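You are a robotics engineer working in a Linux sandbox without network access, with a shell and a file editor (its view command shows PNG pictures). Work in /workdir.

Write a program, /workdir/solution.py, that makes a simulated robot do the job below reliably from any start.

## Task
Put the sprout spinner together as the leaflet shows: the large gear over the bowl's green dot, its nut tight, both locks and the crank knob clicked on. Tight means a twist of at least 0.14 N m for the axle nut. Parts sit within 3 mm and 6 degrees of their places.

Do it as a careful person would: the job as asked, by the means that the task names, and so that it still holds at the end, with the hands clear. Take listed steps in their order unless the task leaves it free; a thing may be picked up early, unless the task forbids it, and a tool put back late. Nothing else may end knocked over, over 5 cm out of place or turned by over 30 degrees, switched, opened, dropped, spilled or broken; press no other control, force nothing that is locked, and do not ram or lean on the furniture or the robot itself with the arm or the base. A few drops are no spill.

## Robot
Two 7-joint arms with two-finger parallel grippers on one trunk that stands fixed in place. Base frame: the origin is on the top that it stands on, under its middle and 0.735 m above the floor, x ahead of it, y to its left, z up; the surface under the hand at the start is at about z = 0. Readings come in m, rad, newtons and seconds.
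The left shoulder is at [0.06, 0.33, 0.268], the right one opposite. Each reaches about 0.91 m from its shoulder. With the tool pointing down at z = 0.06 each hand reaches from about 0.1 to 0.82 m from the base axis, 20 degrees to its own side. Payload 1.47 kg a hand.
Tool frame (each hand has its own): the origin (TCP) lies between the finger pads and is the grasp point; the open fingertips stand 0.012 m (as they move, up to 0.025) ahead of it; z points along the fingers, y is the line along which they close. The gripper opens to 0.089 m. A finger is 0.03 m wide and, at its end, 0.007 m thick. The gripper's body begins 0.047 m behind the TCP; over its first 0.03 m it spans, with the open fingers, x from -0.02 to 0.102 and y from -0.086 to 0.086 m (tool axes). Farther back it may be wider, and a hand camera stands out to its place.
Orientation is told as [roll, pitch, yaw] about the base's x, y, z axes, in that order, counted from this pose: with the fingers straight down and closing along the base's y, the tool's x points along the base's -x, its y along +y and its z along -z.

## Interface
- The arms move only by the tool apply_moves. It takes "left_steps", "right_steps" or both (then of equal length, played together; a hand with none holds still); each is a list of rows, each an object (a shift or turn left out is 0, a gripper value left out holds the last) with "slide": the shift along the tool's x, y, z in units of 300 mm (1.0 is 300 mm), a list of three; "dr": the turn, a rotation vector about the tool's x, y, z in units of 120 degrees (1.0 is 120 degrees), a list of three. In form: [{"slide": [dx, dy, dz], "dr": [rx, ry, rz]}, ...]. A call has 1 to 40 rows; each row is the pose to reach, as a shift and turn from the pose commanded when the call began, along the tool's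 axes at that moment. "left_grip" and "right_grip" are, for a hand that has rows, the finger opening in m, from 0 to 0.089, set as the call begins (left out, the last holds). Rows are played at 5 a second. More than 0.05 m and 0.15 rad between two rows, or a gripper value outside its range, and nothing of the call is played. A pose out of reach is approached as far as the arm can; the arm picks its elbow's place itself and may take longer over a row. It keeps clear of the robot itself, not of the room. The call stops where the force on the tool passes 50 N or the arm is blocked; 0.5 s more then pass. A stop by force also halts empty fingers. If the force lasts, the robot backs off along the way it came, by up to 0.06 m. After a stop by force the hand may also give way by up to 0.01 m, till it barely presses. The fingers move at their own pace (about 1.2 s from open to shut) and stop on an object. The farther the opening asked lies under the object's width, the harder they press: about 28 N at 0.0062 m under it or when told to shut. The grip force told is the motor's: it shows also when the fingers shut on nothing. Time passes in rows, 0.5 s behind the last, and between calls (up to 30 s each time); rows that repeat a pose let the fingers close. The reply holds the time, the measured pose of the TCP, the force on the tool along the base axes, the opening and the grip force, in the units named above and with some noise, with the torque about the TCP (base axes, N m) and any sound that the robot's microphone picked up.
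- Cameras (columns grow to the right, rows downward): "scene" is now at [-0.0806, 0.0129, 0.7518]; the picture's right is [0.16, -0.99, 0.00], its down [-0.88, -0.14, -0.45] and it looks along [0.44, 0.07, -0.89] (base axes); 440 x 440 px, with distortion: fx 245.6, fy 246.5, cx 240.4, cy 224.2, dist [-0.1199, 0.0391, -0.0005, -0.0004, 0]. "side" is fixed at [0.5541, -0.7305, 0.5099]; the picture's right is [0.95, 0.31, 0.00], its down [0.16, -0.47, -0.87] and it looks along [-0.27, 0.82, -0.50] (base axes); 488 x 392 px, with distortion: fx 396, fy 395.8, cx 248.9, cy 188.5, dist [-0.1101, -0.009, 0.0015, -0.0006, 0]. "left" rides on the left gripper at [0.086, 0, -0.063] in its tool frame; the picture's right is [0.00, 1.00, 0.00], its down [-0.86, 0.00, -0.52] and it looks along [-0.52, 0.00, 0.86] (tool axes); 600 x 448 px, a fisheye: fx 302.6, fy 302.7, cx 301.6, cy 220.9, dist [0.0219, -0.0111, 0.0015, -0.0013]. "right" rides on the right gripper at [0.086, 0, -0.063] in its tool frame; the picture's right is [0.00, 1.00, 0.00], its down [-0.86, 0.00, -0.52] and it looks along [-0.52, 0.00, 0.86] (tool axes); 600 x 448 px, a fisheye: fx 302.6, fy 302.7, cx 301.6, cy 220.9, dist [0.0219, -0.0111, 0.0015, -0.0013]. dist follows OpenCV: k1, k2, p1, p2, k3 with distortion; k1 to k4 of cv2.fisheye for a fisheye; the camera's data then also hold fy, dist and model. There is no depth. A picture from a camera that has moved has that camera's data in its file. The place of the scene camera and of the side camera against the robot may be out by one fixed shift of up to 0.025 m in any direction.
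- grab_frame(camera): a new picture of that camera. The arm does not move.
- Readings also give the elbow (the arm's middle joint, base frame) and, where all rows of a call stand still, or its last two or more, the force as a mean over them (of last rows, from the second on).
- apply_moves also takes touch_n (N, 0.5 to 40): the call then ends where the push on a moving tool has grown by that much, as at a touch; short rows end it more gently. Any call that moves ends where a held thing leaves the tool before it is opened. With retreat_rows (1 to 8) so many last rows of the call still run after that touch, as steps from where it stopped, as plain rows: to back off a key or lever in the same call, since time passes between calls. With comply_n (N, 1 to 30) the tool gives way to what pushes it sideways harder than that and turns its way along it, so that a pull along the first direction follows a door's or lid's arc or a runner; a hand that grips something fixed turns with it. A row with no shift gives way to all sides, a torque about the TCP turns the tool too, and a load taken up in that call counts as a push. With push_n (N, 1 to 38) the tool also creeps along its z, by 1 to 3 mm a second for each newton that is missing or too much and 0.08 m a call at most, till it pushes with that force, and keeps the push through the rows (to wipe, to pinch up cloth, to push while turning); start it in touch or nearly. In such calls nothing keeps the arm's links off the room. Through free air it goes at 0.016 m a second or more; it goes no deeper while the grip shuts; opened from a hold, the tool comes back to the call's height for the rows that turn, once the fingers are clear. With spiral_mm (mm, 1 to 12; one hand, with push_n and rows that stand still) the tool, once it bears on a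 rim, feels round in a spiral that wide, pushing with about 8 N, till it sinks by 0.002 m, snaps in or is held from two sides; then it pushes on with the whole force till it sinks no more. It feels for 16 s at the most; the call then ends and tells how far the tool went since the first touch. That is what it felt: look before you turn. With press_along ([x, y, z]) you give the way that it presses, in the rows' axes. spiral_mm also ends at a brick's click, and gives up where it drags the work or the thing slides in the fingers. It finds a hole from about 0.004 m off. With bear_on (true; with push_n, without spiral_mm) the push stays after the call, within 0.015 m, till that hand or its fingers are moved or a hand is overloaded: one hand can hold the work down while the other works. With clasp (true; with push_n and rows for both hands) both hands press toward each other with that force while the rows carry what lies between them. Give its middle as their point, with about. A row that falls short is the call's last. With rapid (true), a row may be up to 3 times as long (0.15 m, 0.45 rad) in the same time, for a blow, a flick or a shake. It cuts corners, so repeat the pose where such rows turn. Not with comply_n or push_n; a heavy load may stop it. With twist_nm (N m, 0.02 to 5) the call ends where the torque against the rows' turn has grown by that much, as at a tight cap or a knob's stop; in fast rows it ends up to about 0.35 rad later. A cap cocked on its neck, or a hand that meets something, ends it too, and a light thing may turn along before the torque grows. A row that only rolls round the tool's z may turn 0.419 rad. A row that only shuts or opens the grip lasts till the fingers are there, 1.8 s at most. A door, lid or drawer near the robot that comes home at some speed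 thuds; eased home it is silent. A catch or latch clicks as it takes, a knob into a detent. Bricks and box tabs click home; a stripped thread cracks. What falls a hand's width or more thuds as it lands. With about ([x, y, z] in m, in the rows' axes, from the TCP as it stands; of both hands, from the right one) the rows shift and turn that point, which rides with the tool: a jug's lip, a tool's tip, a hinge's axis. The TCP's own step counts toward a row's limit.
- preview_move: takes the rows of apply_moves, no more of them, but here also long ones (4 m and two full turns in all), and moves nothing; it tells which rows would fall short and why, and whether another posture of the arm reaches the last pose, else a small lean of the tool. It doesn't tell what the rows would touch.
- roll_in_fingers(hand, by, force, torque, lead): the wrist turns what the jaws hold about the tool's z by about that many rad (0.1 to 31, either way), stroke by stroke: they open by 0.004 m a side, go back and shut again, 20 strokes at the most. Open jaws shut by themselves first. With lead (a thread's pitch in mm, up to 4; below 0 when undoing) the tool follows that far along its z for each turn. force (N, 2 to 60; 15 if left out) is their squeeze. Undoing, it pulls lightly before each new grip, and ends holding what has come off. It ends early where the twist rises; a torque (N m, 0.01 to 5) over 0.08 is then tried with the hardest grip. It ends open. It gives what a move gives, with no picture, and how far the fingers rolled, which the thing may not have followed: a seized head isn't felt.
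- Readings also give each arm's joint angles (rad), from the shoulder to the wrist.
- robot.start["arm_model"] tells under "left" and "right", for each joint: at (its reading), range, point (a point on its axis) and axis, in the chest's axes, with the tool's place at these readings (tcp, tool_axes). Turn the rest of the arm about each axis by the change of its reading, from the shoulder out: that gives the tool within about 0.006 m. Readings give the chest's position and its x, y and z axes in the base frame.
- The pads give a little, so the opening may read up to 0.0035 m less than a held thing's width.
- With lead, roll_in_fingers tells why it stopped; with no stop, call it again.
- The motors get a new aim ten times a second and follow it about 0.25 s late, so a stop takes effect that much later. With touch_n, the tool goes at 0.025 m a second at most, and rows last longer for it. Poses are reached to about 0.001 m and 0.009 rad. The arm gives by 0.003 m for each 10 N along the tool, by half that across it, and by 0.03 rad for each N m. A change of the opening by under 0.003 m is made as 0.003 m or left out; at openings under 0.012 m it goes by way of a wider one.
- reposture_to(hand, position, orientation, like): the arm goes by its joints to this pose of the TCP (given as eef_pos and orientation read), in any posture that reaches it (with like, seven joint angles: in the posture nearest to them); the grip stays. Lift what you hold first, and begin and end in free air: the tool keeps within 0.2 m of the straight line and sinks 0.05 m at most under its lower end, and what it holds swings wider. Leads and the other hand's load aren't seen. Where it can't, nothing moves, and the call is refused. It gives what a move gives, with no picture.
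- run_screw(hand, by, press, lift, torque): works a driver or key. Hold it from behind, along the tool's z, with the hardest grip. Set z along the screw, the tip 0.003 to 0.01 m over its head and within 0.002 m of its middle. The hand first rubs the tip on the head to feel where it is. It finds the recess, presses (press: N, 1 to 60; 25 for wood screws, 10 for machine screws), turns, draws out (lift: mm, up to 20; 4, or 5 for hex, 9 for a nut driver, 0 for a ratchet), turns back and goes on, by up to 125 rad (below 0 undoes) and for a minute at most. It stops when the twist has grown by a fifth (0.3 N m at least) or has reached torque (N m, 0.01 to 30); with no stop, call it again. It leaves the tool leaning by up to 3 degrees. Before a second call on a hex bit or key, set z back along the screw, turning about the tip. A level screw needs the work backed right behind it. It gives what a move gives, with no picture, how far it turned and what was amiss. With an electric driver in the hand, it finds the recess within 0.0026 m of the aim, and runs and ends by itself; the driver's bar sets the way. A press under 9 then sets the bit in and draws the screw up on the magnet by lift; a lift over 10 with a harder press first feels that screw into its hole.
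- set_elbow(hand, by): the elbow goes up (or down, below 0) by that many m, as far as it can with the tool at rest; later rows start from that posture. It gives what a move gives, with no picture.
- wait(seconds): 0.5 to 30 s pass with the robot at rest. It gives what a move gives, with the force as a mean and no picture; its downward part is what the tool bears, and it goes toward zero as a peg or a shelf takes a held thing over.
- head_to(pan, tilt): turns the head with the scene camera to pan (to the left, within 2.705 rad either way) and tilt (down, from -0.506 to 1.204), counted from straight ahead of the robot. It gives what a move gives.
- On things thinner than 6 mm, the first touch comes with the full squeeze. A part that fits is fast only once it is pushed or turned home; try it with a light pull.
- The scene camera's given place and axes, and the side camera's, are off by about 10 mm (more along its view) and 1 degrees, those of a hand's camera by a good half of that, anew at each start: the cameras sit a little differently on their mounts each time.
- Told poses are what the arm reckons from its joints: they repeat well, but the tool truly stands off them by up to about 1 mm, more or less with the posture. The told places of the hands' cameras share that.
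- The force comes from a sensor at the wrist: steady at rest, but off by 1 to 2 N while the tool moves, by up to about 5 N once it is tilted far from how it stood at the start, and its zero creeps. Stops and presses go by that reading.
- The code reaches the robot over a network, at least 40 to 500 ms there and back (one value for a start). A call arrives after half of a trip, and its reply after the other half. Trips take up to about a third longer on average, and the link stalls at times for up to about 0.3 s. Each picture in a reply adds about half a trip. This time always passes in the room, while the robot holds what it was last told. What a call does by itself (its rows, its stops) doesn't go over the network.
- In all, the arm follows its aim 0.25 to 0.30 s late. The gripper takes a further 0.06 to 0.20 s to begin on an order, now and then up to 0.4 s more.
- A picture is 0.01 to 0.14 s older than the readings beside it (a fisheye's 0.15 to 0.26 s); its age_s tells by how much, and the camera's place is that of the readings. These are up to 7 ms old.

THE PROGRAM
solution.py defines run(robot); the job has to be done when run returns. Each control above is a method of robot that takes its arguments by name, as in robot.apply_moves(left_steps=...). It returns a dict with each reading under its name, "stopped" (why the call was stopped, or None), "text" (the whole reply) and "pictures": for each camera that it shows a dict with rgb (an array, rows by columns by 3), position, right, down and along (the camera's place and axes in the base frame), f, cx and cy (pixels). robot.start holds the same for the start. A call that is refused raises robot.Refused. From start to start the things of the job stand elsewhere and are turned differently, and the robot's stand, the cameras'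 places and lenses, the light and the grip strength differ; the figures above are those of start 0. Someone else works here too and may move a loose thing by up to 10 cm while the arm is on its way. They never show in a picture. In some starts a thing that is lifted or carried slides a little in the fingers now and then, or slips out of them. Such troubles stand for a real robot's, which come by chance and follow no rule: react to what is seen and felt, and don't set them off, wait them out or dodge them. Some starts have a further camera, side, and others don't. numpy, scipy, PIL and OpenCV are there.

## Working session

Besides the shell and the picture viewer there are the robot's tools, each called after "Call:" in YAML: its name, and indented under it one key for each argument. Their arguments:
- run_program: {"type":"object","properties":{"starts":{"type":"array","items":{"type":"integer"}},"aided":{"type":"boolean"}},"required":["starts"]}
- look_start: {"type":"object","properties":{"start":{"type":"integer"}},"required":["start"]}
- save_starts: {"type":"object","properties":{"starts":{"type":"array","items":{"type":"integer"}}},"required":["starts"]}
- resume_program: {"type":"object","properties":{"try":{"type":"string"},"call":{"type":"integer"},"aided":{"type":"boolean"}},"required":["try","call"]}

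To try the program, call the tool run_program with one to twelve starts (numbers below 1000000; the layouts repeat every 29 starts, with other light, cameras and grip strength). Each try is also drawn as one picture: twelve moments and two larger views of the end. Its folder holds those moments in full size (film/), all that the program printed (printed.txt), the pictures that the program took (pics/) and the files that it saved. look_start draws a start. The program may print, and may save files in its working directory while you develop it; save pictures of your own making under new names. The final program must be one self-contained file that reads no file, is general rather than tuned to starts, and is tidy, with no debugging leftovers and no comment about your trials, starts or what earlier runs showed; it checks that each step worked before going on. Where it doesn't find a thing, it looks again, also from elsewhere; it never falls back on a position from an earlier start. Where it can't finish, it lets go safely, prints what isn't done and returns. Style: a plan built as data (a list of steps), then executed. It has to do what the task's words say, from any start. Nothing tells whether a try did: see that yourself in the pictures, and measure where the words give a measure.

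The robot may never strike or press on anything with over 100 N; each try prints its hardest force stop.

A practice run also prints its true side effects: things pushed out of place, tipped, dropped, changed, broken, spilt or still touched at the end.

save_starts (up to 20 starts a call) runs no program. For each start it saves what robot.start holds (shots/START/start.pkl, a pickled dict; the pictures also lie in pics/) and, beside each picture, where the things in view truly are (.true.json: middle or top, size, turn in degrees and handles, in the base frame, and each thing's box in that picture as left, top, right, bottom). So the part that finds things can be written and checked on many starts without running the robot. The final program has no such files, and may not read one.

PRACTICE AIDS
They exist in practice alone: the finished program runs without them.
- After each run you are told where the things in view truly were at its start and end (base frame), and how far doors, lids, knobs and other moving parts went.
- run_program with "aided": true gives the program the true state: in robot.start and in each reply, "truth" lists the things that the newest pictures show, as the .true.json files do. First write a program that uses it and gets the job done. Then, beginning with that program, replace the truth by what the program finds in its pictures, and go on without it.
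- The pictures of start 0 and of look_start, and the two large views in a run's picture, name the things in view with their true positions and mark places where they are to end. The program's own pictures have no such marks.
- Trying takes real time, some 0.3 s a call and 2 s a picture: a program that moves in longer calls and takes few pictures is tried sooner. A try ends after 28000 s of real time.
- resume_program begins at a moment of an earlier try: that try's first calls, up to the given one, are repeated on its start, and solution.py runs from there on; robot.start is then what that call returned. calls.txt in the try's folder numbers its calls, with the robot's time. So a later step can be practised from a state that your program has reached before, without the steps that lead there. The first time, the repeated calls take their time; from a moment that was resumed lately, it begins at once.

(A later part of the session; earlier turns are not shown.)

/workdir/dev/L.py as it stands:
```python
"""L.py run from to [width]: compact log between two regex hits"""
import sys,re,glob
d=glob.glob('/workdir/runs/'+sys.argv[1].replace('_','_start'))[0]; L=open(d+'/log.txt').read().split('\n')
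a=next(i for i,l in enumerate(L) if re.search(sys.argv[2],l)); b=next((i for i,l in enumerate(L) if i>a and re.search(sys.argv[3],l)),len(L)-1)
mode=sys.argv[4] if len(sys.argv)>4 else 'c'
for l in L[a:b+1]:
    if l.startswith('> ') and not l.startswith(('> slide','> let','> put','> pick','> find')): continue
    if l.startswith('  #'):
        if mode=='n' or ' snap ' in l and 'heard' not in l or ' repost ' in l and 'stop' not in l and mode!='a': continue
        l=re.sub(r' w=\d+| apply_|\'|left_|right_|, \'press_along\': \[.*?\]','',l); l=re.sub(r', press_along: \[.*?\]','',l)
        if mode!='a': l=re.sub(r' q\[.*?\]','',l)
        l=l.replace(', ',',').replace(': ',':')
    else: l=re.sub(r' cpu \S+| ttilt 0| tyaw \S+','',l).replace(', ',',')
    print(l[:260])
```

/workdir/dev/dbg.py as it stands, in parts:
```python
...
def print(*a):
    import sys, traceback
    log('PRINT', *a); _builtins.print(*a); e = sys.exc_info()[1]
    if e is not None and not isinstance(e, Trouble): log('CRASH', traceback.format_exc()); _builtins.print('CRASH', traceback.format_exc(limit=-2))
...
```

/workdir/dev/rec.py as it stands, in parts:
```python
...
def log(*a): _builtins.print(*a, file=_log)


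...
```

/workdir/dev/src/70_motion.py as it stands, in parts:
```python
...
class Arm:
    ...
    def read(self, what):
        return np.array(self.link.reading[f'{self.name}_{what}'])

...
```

```bash
cd /workdir; python dev/L.py 032_157 "STEP 8" "STEP 10" a 2>/dev/null | grep -v snap | head -100 | cut -c1-250
```

```text
=== STEP 8 worsen call 281 t=552
> find_spinner
  #282 t=553.6 repost {hand:left} p[350.2,409.2,361.3] F[0.4,0.2,0.0] M[-0.03,0.06,0.0] gap 88.7 q[-0.25,-0.59,-0.01,2.19,-0.0,1.54,-0.19]
  #283 t=555.8 repost {hand:right} p[266.7,282.4,198.6] F[-1.1,-1.0,-0.3] M[0.17,-0.16,-0.03] gap 88.7 q[1.22,0.32,0.02,1.93,0.2,0.36,-0.33]
  #285 t=558.4 repost {hand:right} p[424.0,-120.9,361.0] F[-0.7,-0.4,-0.7] M[0.05,-0.09,0.01] gap 88.7 q[0.55,-0.2,-0.03,1.87,-0.0,1.47,-0.33]
  #286 t=559.8 repost {hand:left} p[313.7,310.5,196.3] F[0.0,-0.3,0.4] M[0.02,-0.01,0.0] gap 88.4 q[0.13,-0.49,0.0,2.57,-0.06,1.33,-0.2]
   refine q 0.58 seen 0.82 lid mid[272.3,322.2,100.1] tilt 0.3 yaw -105.7 ERR[-0.7,0.2,0.1]
WORSEN 56 19 [0.272 0.322 0.1  ]
< next_move TROUBLE no grip on the lid leads to its seat
< next_move TROUBLE no grip on the lid leads to its seat
< next_move left a-52 u2 d1.0 t52 SEAT
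WORSEN way [-17. -10.   0.] bad
  #288 t=563.9 {steps:1,grip:0.024} p[313.7,310.2,196.2] F[0.0,-0.4,0.0] M[0.05,0.0,-0.01] gap 24.4 q[0.13,-0.49,0.0,2.57,-0.06,1.33,-0.2]
  #289 t=565.8 repost {hand:left} p[285.4,246.8,180.2] F[0.0,0.0,-0.3] M[0.04,0.0,0.01] gap 24.4 q[0.97,-0.3,0.03,2.64,-0.63,1.52,-0.57]
  #290 t=566.8 repost {hand:left} p[286.2,247.3,159.3] F[0.0,-0.2,-0.1] M[0.02,-0.01,0.0] gap 24.4 q[0.96,-0.24,0.03,2.65,-0.64,1.46,-0.53]
  #292 t=570.2 {steps:12,touch_n:6} p[297.0,289.4,127.0] F[0.2,-0.4,-0.1] M[0.05,0.01,0.03] gap 24.4 q[0.89,-0.25,-0.04,2.78,-0.76,1.32,-0.51]
  #293 t=572.6 {steps:8,touch_n:6} p[301.5,298.8,119.5] F[0.0,-0.3,-0.3] M[0.06,0.0,0.02] gap 24.4 q[0.86,-0.24,-0.06,2.79,-0.8,1.29,-0.52]
  #294 t=573.7 {steps:2} p[300.4,298.1,120.5] F[-0.1,-0.3,-0.4] M[0.07,-0.01,0.01] gap 24.4 q[0.87,-0.24,-0.05,2.79,-0.8,1.29,-0.51]
  #295 t=574.8 {steps:2} p[300.7,299.3,119.5] F[-0.1,-0.2,-0.3] M[0.06,-0.02,-0.01] gap 24.4 q[0.86,-0.23,-0.05,2.79,-0.8,1.29,-0.51]
  #296 t=576.4 {steps:1,grip:0.0} p[302.1,298.6,119.7] F[4.2,-0.3,-0.3] M[0.05,-0.03,-0.05] gap 11.9 q[0.86,-0.23,-0.05,2.79,-0.8,1.29,-0.51]
  #297 t=579.7 {steps:13,touch_n:12} p[282.2,288.0,120.1] F[6.5,3.4,0.1] M[0.06,-0.13,-0.16] gap 11.9 q[0.91,-0.25,-0.01,2.8,-0.74,1.32,-0.48]
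> let_go left
  #298 t=581.4 {steps:1,grip:0.0239} p[282.5,288.0,119.8] F[0.3,-0.2,-0.3] M[0.05,0.03,0.04] gap 24.4 q[0.91,-0.25,-0.01,2.81,-0.74,1.32,-0.48]
  #299 t=585.2 {steps:15,touch_n:12} p[266.6,237.9,159.4] F[-0.1,0.1,-0.5] M[0.04,-0.01,-0.01] gap 24.4 q[0.98,-0.25,0.08,2.66,-0.58,1.48,-0.51]
  #300 t=587.1 {steps:1,grip:0.0888} p[266.7,238.0,159.3] F[0.1,-0.1,-0.2] M[0.02,0.01,0.02] gap 88.7 q[0.98,-0.25,0.08,2.66,-0.58,1.48,-0.51]
> find_spinner
  #301 t=589.3 repost {hand:left} p[480.4,330.9,360.2] F[0.0,-0.3,0.1] M[0.06,0.01,0.01] gap 88.7 q[0.01,-0.19,-0.01,1.87,-0.0,1.46,-0.51]
  #302 t=591.4 repost {hand:right} p[260.4,270.8,198.4] F[-0.7,-0.5,-0.4] M[0.12,-0.1,-0.01] gap 88.7 q[1.16,0.31,0.05,1.9,0.54,0.52,-0.96]
  #304 t=594.0 repost {hand:right} p[423.7,-120.9,360.0] F[-0.7,-0.1,-0.7] M[0.03,-0.09,0.01] gap 88.7 q[0.56,-0.2,-0.04,1.87,-0.0,1.47,-0.96]
  #305 t=595.8 repost {hand:left} p[293.0,298.5,196.6] F[0.3,-0.6,-0.2] M[0.09,0.06,-0.01] gap 88.7 q[0.18,-0.57,0.0,2.62,-0.04,1.36,-0.16]
   refine q 0.59 seen 0.80 lid mid[253.3,312.3,100.1] tilt 0.3 yaw -106.3 ERR[-0.7,0.3,0.1]
=== STEP 9 slide the spinner out if it stands too close for turning the nut call 306 t=596
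> find_spinner
  #307 t=598.9 repost {hand:left} p[465.3,439.1,359.6] F[0.1,-0.5,0.0] M[0.08,0.03,0.0] gap 88.7 q[-0.24,-0.19,-0.02,1.87,-0.0,1.47,-0.16]
  #308 t=600.6 repost {hand:right} p[274.2,276.8,198.6] F[-1.0,0.0,-0.2] M[0.02,-0.14,-0.02] gap 88.7 q[1.08,0.42,0.05,1.7,0.59,0.8,-1.35]
  #310 t=602.7 repost {hand:right} p[423.6,-121.2,360.0] F[-0.6,-0.4,-0.5] M[0.06,-0.09,0.01] gap 88.7 q[0.52,-0.2,0.0,1.87,0.01,1.46,-1.35]
  #311 t=605.3 repost {hand:left} p[294.3,299.3,196.8] F[0.1,-0.5,0.0] M[0.07,0.03,-0.01] gap 88.7 q[0.17,-0.56,0.0,2.61,-0.05,1.36,-0.16]
   refine q 0.60 seen 0.80 lid mid[252.9,312.5,100.1] tilt 0.3 yaw -106.4 ERR[-1.1,0.5,0.1]
< best_slide [40.0,0.0,0.0]
< next_move left a15 u-0 d7.0 t15 SEAT
  #313 t=608.8 {steps:1,grip:0.024} p[294.3,299.2,196.7] F[0.2,-0.4,0.0] M[0.06,0.05,-0.01] gap 23.5 q[0.17,-0.56,0.0,2.61,-0.05,1.36,-0.16]
  #314 t=612.0 repost {hand:left} p[291.4,325.3,183.2] F[0.3,-0.3,-0.1] M[0.06,0.05,-0.02] gap 23.5 q[-0.19,-0.74,-0.0,2.79,0.24,1.23,-2.15]
  #316 t=615.5 {steps:12,touch_n:6} p[286.9,310.7,132.6] F[0.3,-0.3,0.2] M[0.05,0.06,-0.01] gap 23.5 q[-0.15,-0.69,0.03,2.91,0.29,1.05,-2.14]
  #317 t=617.8 {steps:8,touch_n:6} p[286.2,308.0,120.1] F[0.2,-0.6,0.2] M[0.1,0.05,-0.01] gap 23.5 q[-0.13,-0.67,0.03,2.94,0.3,0.99,-2.14]
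  #318 t=618.9 {steps:2} p[287.0,307.3,121.1] F[0.3,-0.4,0.0] M[0.06,0.05,-0.01] gap 23.5 q[-0.13,-0.66,0.02,2.93,0.31,1.0,-2.15]
  #319 t=620.1 {steps:2} p[285.6,307.7,120.3] F[0.3,-0.4,0.1] M[0.06,0.05,-0.02] gap 23.5 q[-0.13,-0.66,0.03,2.93,0.3,1.0,-2.14]
  #320 t=621.4 {steps:1,grip:0.0} p[287.3,307.3,120.8] F[5.0,-2.0,-0.1] M[0.03,-0.05,0.03] gap 11.9 q[-0.13,-0.67,0.03,2.94,0.3,0.99,-2.14]
  #321 t=623.4 {steps:23,touch_n:12} p[291.4,307.3,120.3] F[-0.6,-1.4,0.3] M[0.19,-0.1,-0.03] gap 11.9 q[-0.12,-0.63,0.03,2.92,0.3,0.98,-2.14] stopped in row 7 (left hand):the force on the tool changed by as much as was asked; the commanded pose now 
> let_go left
  #322 t=624.8 {steps:1,grip:0.0239} p[291.4,307.5,120.2] F[0.6,-0.3,0.1] M[0.05,0.1,-0.02] gap 24.4 q[-0.12,-0.63,0.03,2.92,0.3,0.98,-2.14]
  #323 t=628.3 {steps:14,touch_n:12} p[295.9,322.9,183.7] F[0.4,-0.4,0.1] M[0.06,0.07,-0.03] gap 24.4 q[-0.16,-0.73,-0.02,2.78,0.23,1.22,-2.12]
  #324 t=630.2 {steps:1,grip:0.0888} p[295.7,322.8,183.5] F[0.3,-0.3,0.0] M[0.05,0.05,-0.02] gap 88.7 q[-0.16,-0.72,-0.02,2.78,0.23,1.22,-2.12]
> find_spinner
  #325 t=631.7 repost {hand:left} p[265.5,352.9,197.8] F[0.2,-0.4,-0.2] M[0.05,0.03,-0.01] gap 88.7 q[-0.52,-0.66,-0.05,2.72,0.37,1.46,-2.4]
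  #327 t=634.5 repost {hand:left} p[251.4,271.0,196.7] F[0.2,0.0,-0.1] M[0.0,0.04,0.01] gap 88.7 q[0.59,-0.95,-0.0,2.85,-0.26,1.35,-1.09]
   refine q 0.63 seen 0.88 lid mid[256.4,312.9,100.1] tilt 0.2 yaw -106.6 ERR[-0.6,-0.1,0.1]
PRINT slide the spinner out if it stands too close for turning the nut: the spinner has not slid far enough
> find_spinner
  #329 t=637.9 repost {hand:left} p[465.5,439.0,360.4] F[0.4,-0.2,0.0] M[0.02,0.06,0.0] gap 88.7 q[-0.27,-0.19,0.01,1.86,0.0,1.47,-1.09]
  #330 t=639.7 repost {hand:right} p[288.4,287.2,199.3] F[-0.5,-0.6,-0.3] M[0.12,-0.06,-0.03] gap 88.7 q[1.02,0.6,0.05,1.38,0.56,1.12,-1.62]
  #332 t=642.0 repost {hand:right} p[423.9,-122.0,360.7] F[-0.9,-0.7,-0.2] M[0.09,-0.12,0.01] gap 88.7 q[0.52,-0.2,-0.0,1.87,0.0,1.46,-1.64]
  #333 t=644.8 repost {hand:left} p[297.7,300.5,196.3] F[0.2,-0.4,0.1] M[0.07,0.04,0.0] gap 88.7 q[0.17,-0.55,0.0,2.61,-0.05,1.35,-0.16]
   refine q 0.59 seen 0.81 lid mid[256.1,313.0,100.1] tilt 0.3 yaw -106.6 ERR[-0.9,-0.0,0.1]
< best_slide [40.0,0.0,0.0]
< next_move left a7 u-0 d9.0 t8 SEAT
  #335 t=648.8 {steps:1,grip:0.024} p[297.8,300.5,196.3] F[0.1,-0.4,0.1] M[0.06,0.01,0.0] gap 23.5 q[0.17,-0.55,0.0,2.61,-0.05,1.35,-0.16]
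  #336 t=651.7 repost {hand:left} p[290.5,314.4,183.7] F[0.5,-0.3,0.1] M[0.05,0.07,-0.01] gap 23.5 q[-0.01,-0.82,-0.04,2.83,0.11,1.18,-1.94]
  #338 t=655.2 {steps:12,touch_n:6} p[290.1,308.2,130.9] F[0.3,-0.5,0.3] M[0.08,0.05,-0.01] gap 23.5 q[0.01,-0.74,-0.02,2.94,0.13,0.98,-1.93]
  #339 t=657.5 {steps:8,touch_n:6} p[288.2,306.0,118.9] F[0.3,-0.2,0.2] M[0.04,0.05,0.01] gap 23.5 q[0.02,-0.71,-0.01,2.97,0.13,0.93,-1.92]
  #340 t=658.6 {steps:2} p[289.3,306.7,119.0] F[0.3,-0.2,0.1] M[0.04,0.05,0.01] gap 23.5 q[0.02,-0.72,-0.01,2.98,0.13,0.92,-1.93]
  #341 t=659.8 {steps:2} p[289.0,305.1,119.2] F[0.4,-0.4,0.0] M[0.06,0.08,0.0] gap 23.5 q[0.02,-0.71,-0.01,2.97,0.13,0.93,-1.92]
  #342 t=661.1 {steps:1,grip:0.0} p[289.5,305.0,119.4] F[2.7,-1.1,0.2] M[0.01,0.06,0.02] gap 11.9 q[0.02,-0.71,-0.01,2.96,0.13,0.92,-1.92]
  #343 t=662.9 {steps:23,touch_n:12} p[290.8,305.1,118.9] F[-2.4,-2.8,1.9] M[0.03,-0.01,0.03] gap 11.9 q[0.03,-0.7,-0.01,2.96,0.13,0.92,-1.92] stopped in row 5 (left hand):the force on the tool changed by as much as was asked; the commanded pose now 
> let_go left
  #344 t=664.6 {steps:1,grip:0.0239} p[290.8,305.1,118.8] F[0.4,-0.2,0.0] M[0.03,0.07,0.0] gap 24.4 q[0.03,-0.7,-0.01,2.96,0.13,0.92,-1.92]
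  #345 t=668.3 {steps:15,touch_n:12} p[294.6,312.4,183.6] F[0.2,-0.3,-0.3] M[0.04,0.04,0.0] gap 24.4 q[0.01,-0.8,-0.03,2.82,0.09,1.17,-1.91]
  #346 t=670.3 {steps:1,grip:0.0888} p[294.6,312.4,183.4] F[0.3,-0.2,-0.1] M[0.03,0.05,0.0] gap 88.4 q[0.01,-0.8,-0.03,2.82,0.09,1.17,-1.91]
> find_spinner
  #347 t=671.9 repost {hand:left} p[265.2,353.6,197.4] F[0.3,-0.4,0.1] M[0.06,0.04,-0.02] gap 88.4 q[-0.51,-0.66,-0.05,2.72,0.37,1.46,-2.41]
  #349 t=675.8 repost {hand:left} p[298.3,300.2,196.5] F[0.1,-0.3,0.0] M[0.04,0.02,0.01] gap 88.4 q[0.17,-0.55,-0.0,2.6,-0.05,1.35,-0.17]
   refine q 0.59 seen 0.81 lid mid[256.0,312.9,100.1] tilt 0.3 yaw -106.2 ERR[-1.0,-0.1,0.1]
PRINT slide the spinner out if it stands too close for turning the nut: the spinner has not slid far enough
> find_spinner
  #351 t=679.8 repost {hand:left} p[263.8,353.3,197.8] F[0.5,-0.6,0.5] M[0.11,0.08,-0.04] gap 88.4 q[-0.52,-0.66,-0.05,2.72,0.37,1.46,-2.41]
  #353 t=684.1 repost {hand:left} p[296.4,329.0,195.9] F[0.1,-0.3,0.2] M[0.04,0.01,-0.02] gap 88.4 q[-0.07,-0.57,0.0,2.62,0.08,1.35,0.25]
   refine q 0.55 seen 0.80 lid mid[256.0,312.6,100.1] tilt 0.1 yaw -106.2 ERR[-1.0,-0.4,0.1]
< best_slide [40.0,0.0,0.0]
< next_move left a7 u-0 d9.0 t8 SEAT
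  #355 t=687.7 {steps:1,grip:0.024} p[296.0,329.0,195.9] F[0.3,-0.5,-0.1] M[0.07,0.06,-0.02] gap 24.1 q[-0.07,-0.57,0.0,2.62,0.08,1.35,0.25]
  #356 t=691.1 repost {hand:left} p[291.0,314.4,183.9] F[0.4,-0.5,0.3] M[0.07,0.06,-0.01] gap 24.1 q[-0.02,-0.82,-0.03,2.83,0.11,1.18,-1.93]
  #358 t=694.6 {steps:12,touch_n:6} p[289.1,308.6,130.5] F[0.3,-0.4,0.2] M[0.06,0.04,0.01] gap 24.1 q[0.01,-0.74,-0.03,2.95,0.13,0.98,-1.94]
  #359 t=696.7 {steps:7,touch_n:6} p[288.9,306.3,119.3] F[0.3,-0.4,0.3] M[0.07,0.06,0.0] gap 24.1 q[0.02,-0.72,-0.01,2.97,0.13,0.93,-1.93]
  #360 t=698.0 {steps:1,grip:0.0} p[290.0,305.8,119.8] F[2.7,-1.4,0.4] M[0.06,0.04,0.03] gap 11.9 q[0.02,-0.72,-0.01,2.97,0.13,0.92,-1.92]
  #361 t=699.8 {steps:23,touch_n:12} p[291.2,305.7,119.6] F[-4.3,-1.2,2.2] M[0.01,-0.12,0.02] gap 11.9 q[0.03,-0.7,-0.01,2.96,0.13,0.93,-1.92] stopped in row 6 (left hand):the force on the tool changed by as much as was asked; the commanded pose now 
> let_go left
  #362 t=701.6 {steps:1,grip:0.0239} p[291.1,305.7,119.6] F[0.2,-0.5,0.0] M[0.07,0.03,-0.02] gap 24.4 q[0.03,-0.7,-0.01,2.96,0.13,0.92,-1.92]
  #363 t=705.3 {steps:15,touch_n:12} p[294.9,313.1,183.5] F[0.2,-0.2,-0.1] M[0.01,0.05,0.01] gap 24.4 q[0.01,-0.8,-0.03,2.82,0.09,1.17,-1.91]
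  #364 t=707.3 {steps:1,grip:0.0888} p[294.9,313.1,183.4] F[0.2,-0.2,-0.1] M[0.01,0.04,0.01] gap 88.4 q[0.01,-0.8,-0.03,2.82,0.09,1.17,-1.91]
> find_spinner
  #365 t=709.1 repost {hand:left} p[319.6,481.0,360.3] F[0.6,-0.3,-0.1] M[0.05,0.09,0.0] gap 88.4 q[-0.52,-0.59,-0.01,2.2,-0.0,1.54,-1.9]
```

```bash
cd /workdir; python dev/L.py 032_154 "STEP 14" "END" a 2>/dev/null | grep -v snap | tail -28 | cut -c1-250; grep -h "WORSEN\|best_slide cpu" runs/032_*/log.txt | head -40
```

```text
  #447 t=1042.0 {steps:10,touch_n:6} p[172.2,-191.7,146.8] F[-0.5,-3.1,4.2] M[0.02,0.65,0.47] gap 18.8 q[2.3,0.09,0.06,2.95,-0.78,1.65,-0.07]
  #448 t=1044.2 {steps:18,touch_n:3} p[172.2,-191.8,142.8] F[-1.0,-3.1,4.9] M[0.01,0.62,0.51] gap 18.4 q[2.29,0.11,0.06,2.95,-0.79,1.64,-0.05] stopped in row 7 (right hand):the force on the tool changed by as much as was asked; the commanded pose now
  #449 t=1046.2 {steps:6,push_n:8.2} p[172.3,-191.8,142.7] F[-1.5,-3.2,8.4] M[0.02,0.56,0.54] gap 18.4 q[2.29,0.12,0.06,2.94,-0.79,1.64,-0.05]
  #451 t=1053.1 {steps:6,push_n:8.2} p[169.4,-190.7,129.4] F[-1.5,-3.2,9.4] M[0.0,0.68,0.52] gap 18.4 q[2.27,0.22,0.06,2.9,-0.79,1.61,-0.01]
< slide_on True short -2.0 off [-2.1,0.6]
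> let_go right
  #452 t=1054.9 {steps:1,grip:0.031} p[169.4,-190.7,129.4] F[-0.9,-3.5,4.3] M[0.01,0.65,0.54] gap 30.4 q[2.27,0.22,0.06,2.9,-0.79,1.61,-0.01]
  #453 t=1058.4 {steps:14,touch_n:12} p[104.9,-189.3,127.5] F[-0.6,-3.5,4.2] M[0.01,0.63,0.53] gap 30.4 q[2.34,0.3,0.18,2.74,-0.62,1.7,-0.02]
  #454 t=1064.2 {steps:1,grip:0.0888} p[109.0,-185.7,128.0] F[11.9,14.0,3.9] M[0.07,0.61,0.43] gap 84.4 q[2.33,0.3,0.17,2.74,-0.64,1.7,-0.02]
=== STEP 15 take the hands clear call 454 t=1064
> let_go right
  #455 t=1065.1 {steps:1,grip:0.0888} p[108.9,-185.7,128.0] F[11.8,13.8,3.9] M[0.06,0.61,0.46] gap 84.4 q[2.33,0.3,0.17,2.74,-0.64,1.7,-0.02]
  #456 t=1068.7 {steps:14,touch_n:12} p[39.7,-188.5,126.8] F[-1.0,-3.8,4.3] M[0.02,0.65,0.58] gap 88.7 q[2.42,0.4,0.22,2.55,-0.51,1.8,-0.03]
  #457 t=1069.6 {steps:1,grip:0.0888} p[39.8,-188.6,126.8] F[-0.9,-3.8,4.3] M[0.02,0.64,0.57] gap 88.7 q[2.42,0.4,0.22,2.55,-0.51,1.8,-0.03]
PRINT take the hands clear: the right hand finds no way from the spinner
PRINT take the hands clear: the right hand finds no way from the spinner
PRINT take the hands clear: the right hand finds no way from the spinner
PRINT take the hands clear: the right hand finds no way from the spinner
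PRINT take the hands clear: the right hand finds no way from the spinner
PRINT take the hands clear: the right hand finds no way from the spinner
PRINT take the hands clear: the right hand finds no way from the spinner
  #458 t=1102.1 repost {hand:right} p[-178.3,-239.6,208.6] F[0.1,-0.7,1.4] M[0.04,0.14,0.06] gap 88.7 q[2.7,-0.27,0.3,2.38,-0.21,1.56,0.02]
  #459 t=1104.2 repost {hand:right} p[-155.8,-184.3,593.3] F[0.3,1.8,-1.6] M[-0.24,0.12,0.09] gap 88.7 q[1.97,-0.56,0.13,1.48,0.38,2.01,0.26]
  #460 t=1106.9 repost {hand:right} p[-184.6,-440.1,699.7] F[0.5,2.1,1.1] M[-0.32,0.01,0.13] gap 88.7 q[1.16,-0.86,0.03,0.61,0.96,2.46,0.47]
  #461 t=1108.6 repost {hand:right} p[63.0,-177.6,711.7] F[0.5,1.3,1.0] M[-0.24,0.08,0.03] gap 88.7 q[0.73,-0.57,0.01,0.98,0.47,2.27,0.23]
  #462 t=1110.2 repost {hand:right} p[352.4,-251.1,549.9] F[-0.4,0.9,-0.8] M[-0.15,-0.05,0.01] gap 88.7 q[0.26,-0.3,0.0,1.37,0.0,2.07,-0.03]
PRINT The spinner is put together.
=== END t=1110 wall 2060
WORSEN 57 8 [ 0.294 -0.213  0.1  ]
WORSEN way [-52. -30.   0.] bad
< best_slide cpu 1.7 [35.0, 20.0, 0.0]
WORSEN 57 1 [ 0.339 -0.172  0.1  ]
WORSEN way [-104.  -60.    0.] bad
< best_slide cpu 1.5 [35.0, 20.0, 0.0]
WORSEN 64 6 [ 0.334 -0.263  0.1  ]
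WORSEN way [-80.   0.   0.] bad
WORSEN 64 9 [ 0.293 -0.228  0.1  ]
WORSEN way [-60.   0.   0.] bad
< best_slide cpu 2.0 [35.0, 20.0, 0.0]
WORSEN 59 0 [ 0.293 -0.086  0.1  ]
WORSEN way [-35. -20.   0.] other
WORSEN 56 19 [0.272 0.322 0.1  ]
WORSEN way [-17. -10.   0.] bad
< best_slide cpu 1.4 [40.0, 0.0, 0.0]
< best_slide cpu 1.6 [40.0, 0.0, 0.0]
< best_slide cpu 1.4 [40.0, 0.0, 0.0]
< best_slide cpu 1.6 [40.0, 0.0, 0.0]
< best_slide cpu 1.5 [40.0, 0.0, 0.0]
< best_slide cpu 1.4 [40.0, 0.0, 0.0]
< best_slide cpu 1.6 [40.0, 0.0, 0.0]
< best_slide cpu 1.6 [40.0, 0.0, 0.0]
< best_slide cpu 1.7 [40.0, 0.0, 0.0]
< best_slide cpu 1.7 [40.0, 0.0, 0.0]
```

```bash
cd /workdir; cat > dev/t136.py <<'EOF'
import re, glob, numpy as np, collections
d = collections.defaultdict(list)
for p in sorted(glob.glob('/workdir/runs/0[23][6-9012]*/log.txt')):
    t = open(p).read()
    for m in re.finditer(r'> pick_up ([a-z ]+?) (left|right)\n(.*?)< pick_up (cpu|TROUBLE)', t, re.S):
        if m[4] != 'cpu': continue
        F = [(np.array(eval(x[0])), x[1]) for x in re.findall(r' F(\[.*?\]) .*? gap (\S+)', m[3])]
        if len(F) > 3: d[m[1]].append((F[-1][0][2] - F[-3][0][2], np.linalg.norm(F[-2][0] - F[-3][0]), p.split('/')[3]))
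for k, v in d.items():
    a = np.array([x[:2] for x in v]); print(k, len(v), 'dFz', np.round(np.percentile(a[:, 0], [0, 2, 50, 98, 100]), 1), 'preload', np.round(np.percentile(a[:, 1], [50, 98, 100]), 1), [x[2] for x in v if x[0] < -3.5])
EOF
python dev/t136.py; for n in 149 150 154 153 155; do python dev/L.py 032_$n "STEP 8" "STEP 10" a 2>/dev/null | grep -A1 "grip:0.0}" | cut -c1-130; done; python dev/L.py 032_150 "STEP 13" "photograph_table" a 2>/dev/null | grep -A14 "#445" | cut -c1-170
```

```text
basket 80 dFz [-1.4 -1.1 -0.7 -0.3 -0.3] preload [0.4 0.8 1.2] []
drive disc 73 dFz [-1.7 -1.4 -1.  -0.5 -0.5] preload [0.4 2.6 3.4] []
lid 74 dFz [-1.6 -1.6 -1.2 -0.8 -0.8] preload [0.5 3.1 3.8] []
lock 156 dFz [-0.6 -0.6 -0.2  0.2  0.5] preload [0.2 0.7 1.4] []
small gear 73 dFz [-1.1 -0.9 -0.2  0.4  0.6] preload [0.4 3.  3.1] []
large gear 89 dFz [-1.1 -0.9 -0.5 -0.1  0.2] preload [0.4 3.7 4.4] []
nut 89 dFz [-10.2  -0.7  -0.2   0.3   0.3] preload [0.2 0.7 0.7] ['032_start150']
knob 75 dFz [-0.7 -0.6 -0.2  0.3  0.6] preload [0.3 0.7 1. ] []
  #223 t=511.0 {steps:1,grip:0.0} p[326.8,-208.5,119.0] F[1.8,-0.4,0.5] M[0.03,-0.14,-0.03] gap 11.9 q[1.08,0.47,0.02,1.76,0.05,0.
  #224 t=518.7 {steps:33,touch_n:12} p[275.2,-237.6,119.3] F[4.9,3.2,0.8] M[-0.01,-0.06,-0.1] gap 11.9 q[1.17,0.49,0.04,1.74,0.02,
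--
  #250 t=576.1 {steps:1,grip:0.0} p[275.4,-237.0,119.7] F[0.8,2.0,3.9] M[0.37,0.1,0.11] gap 11.9 q[1.16,0.48,0.04,1.74,0.03,0.79,-
  #251 t=581.9 {steps:23,touch_n:12} p[307.6,-217.8,120.1] F[-4.9,-1.8,1.7] M[0.05,-0.11,0.09] gap 11.9 q[1.09,0.47,0.05,1.77,0.04
  #300 t=523.3 {steps:1,grip:0.0} p[372.1,-167.7,118.8] F[2.1,0.3,-0.2] M[-0.02,-0.01,-0.05] gap 12.2 q[0.97,0.42,0.02,1.84,0.1,0.
  #301 t=531.9 {steps:40,touch_n:12} p[307.0,-205.3,119.2] F[6.1,3.6,0.0] M[0.01,-0.05,-0.13] gap 12.2 q[1.09,0.42,0.04,1.84,0.06,
--
  #325 t=573.5 {steps:1,grip:0.0} p[265.6,-229.5,118.5] F[0.2,0.0,-0.4] M[0.02,-0.02,-0.02] gap 12.2 q[1.19,0.44,0.02,1.82,0.08,0.
  #326 t=578.6 {steps:23,touch_n:12} p[298.5,-209.3,118.8] F[-4.1,-3.1,-0.6] M[-0.07,0.05,0.1] gap 12.2 q[1.13,0.42,0.01,1.85,0.1,
  #242 t=463.5 {steps:1,grip:0.0} p[327.4,-223.2,121.3] F[1.2,-0.3,-0.7] M[-0.08,-0.05,0.01] gap 12.0 q[0.63,-0.26,-0.03,2.63,-0.3
  #243 t=470.8 {steps:33,touch_n:12} p[265.7,-222.4,122.0] F[7.0,0.0,-1.1] M[-0.13,-0.11,0.04] gap 12.0 q[0.7,-0.45,0.04,2.78,-0.3
--
  #264 t=512.6 {steps:1,grip:0.0} p[264.8,-228.2,119.5] F[2.9,-0.2,0.0] M[-0.07,0.04,0.01] gap 12.0 q[1.15,0.45,0.06,1.79,0.02,0.7
  #265 t=518.0 {steps:23,touch_n:12} p[295.4,-208.8,119.4] F[-4.8,-3.2,0.4] M[-0.04,0.17,0.16] gap 12.0 q[1.12,0.44,0.02,1.82,0.07
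  #245 t=469.0 {steps:1,grip:0.0} p[366.5,-251.3,120.2] F[0.8,0.6,0.2] M[0.01,0.0,-0.06] gap 12.0 q[1.01,0.58,0.07,1.63,0.07,0.69,
  #246 t=477.2 {steps:40,touch_n:12} p[299.9,-250.7,120.5] F[-2.5,3.5,1.3] M[-0.12,-0.06,0.05] gap 12.0 q[1.14,0.48,0.03,1.78,0.06
  #212 t=398.8 {steps:1,grip:0.0} p[328.8,-97.0,119.6] F[1.1,1.5,-0.6] M[-0.07,0.04,0.14] gap 11.9 q[0.14,-0.16,0.12,2.74,1.29,0.9
  #213 t=404.1 {steps:23,touch_n:12} p[294.3,-117.7,120.9] F[6.6,4.7,-0.7] M[0.04,-0.11,-0.06] gap 11.9 q[0.12,-0.31,0.1,2.88,1.26
  #445 t=787.2 repost {hand:right} p[218.8,-217.5,166.7] F[-0.1,1.2,1.1] M[-0.17,-0.01,-0.01] gap 25.0 q[0.61,-1.06,0.01,2.98,0.0,1.22,1.08]
< check_hold q 0.23 seen 0.61 far 0.23 change [0.0,0.0,-0.0,0.0,0.0,-0.0] nut mid[217.7,-217.4,147.6] tilt 0.1 yaw 43.8 ERR[-0.3,-0.4,-0.4]
< check_spinner True q 0.61 seen 0.53 lid mid[264.8,-214.3,100.2] tilt 0.0 yaw -87.0 ERR[-1.2,-0.3,0.2]
> slide_on nut right
  #447 t=788.4 {steps:2} p[218.8,-216.4,166.8] F[0.1,1.1,1.1] M[-0.16,0.0,0.0] gap 25.0 q[0.61,-1.06,0.01,2.98,0.01,1.22,1.09]
  #448 t=789.9 {steps:5,touch_n:6} p[217.3,-216.6,151.3] F[0.0,0.8,1.0] M[-0.12,-0.02,0.0] gap 25.0 q[0.62,-1.06,0.02,3.02,0.01,1.17,1.1]
  #449 t=790.9 {steps:2} p[218.6,-216.9,151.2] F[-0.1,1.0,0.9] M[-0.14,-0.02,0.01] gap 25.0 q[0.61,-1.05,0.01,3.02,0.01,1.17,1.08]
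  #450 t=791.9 {steps:2} p[218.5,-216.9,151.1] F[0.0,1.1,0.9] M[-0.16,-0.01,0.0] gap 25.0 q[0.61,-1.05,0.01,3.02,0.01,1.17,1.09]
  #451 t=794.7 {steps:11,touch_n:3} p[218.3,-216.8,142.6] F[0.0,1.1,1.0] M[-0.09,-0.05,0.03] gap 25.0 q[0.61,-1.05,0.02,3.05,0.01,1.13,1.09]
  #452 t=796.5 {steps:6,push_n:4.9} p[218.5,-216.8,142.6] F[-2.1,-0.3,6.6] M[-0.02,-0.03,0.01] gap 25.0 q[0.61,-1.04,0.02,3.04,0.01,1.13,1.09]
< slide_on True short -0.5 off [0.4,-0.0]
  #453 t=828.9 roll_i {hand:right,by:25,lead:1.0,torque:0.19} p[216.2,-215.8,142.2] F[-0.1,1.0,1.0] M[-0.16,-0.01,-0.01] gap 25.0 q[-0.12,-1.33,0.76,2.99,0.73,1.44,3.08] 
  #454 t=855.8 roll_i {hand:right,by:25,lead:1.0,torque:0.19} p[216.2,-215.8,142.2] F[-0.2,1.1,1.2] M[-0.19,-0.03,-0.01] gap 25.0 q[-0.12,-1.33,0.76,2.99,0.73,1.44,3.08] 
  #455 t=880.6 roll_i {hand:right,by:25,lead:1.0,torque:0.19} p[216.2,-215.8,142.2] F[0.1,1.0,1.1] M[-0.18,0.02,-0.01] gap 25.0 q[-0.12,-1.33,0.76,2.99,0.73,1.44,3.08] fi
  #456 t=907.5 roll_i {hand:right,by:25,lead:1.0,torque:0.19} p[216.2,-215.8,142.2] F[-0.2,0.8,1.3] M[-0.15,-0.03,-0.01] gap 25.0 q[-0.12,-1.33,0.76,2.99,0.73,1.44,3.08] 
```

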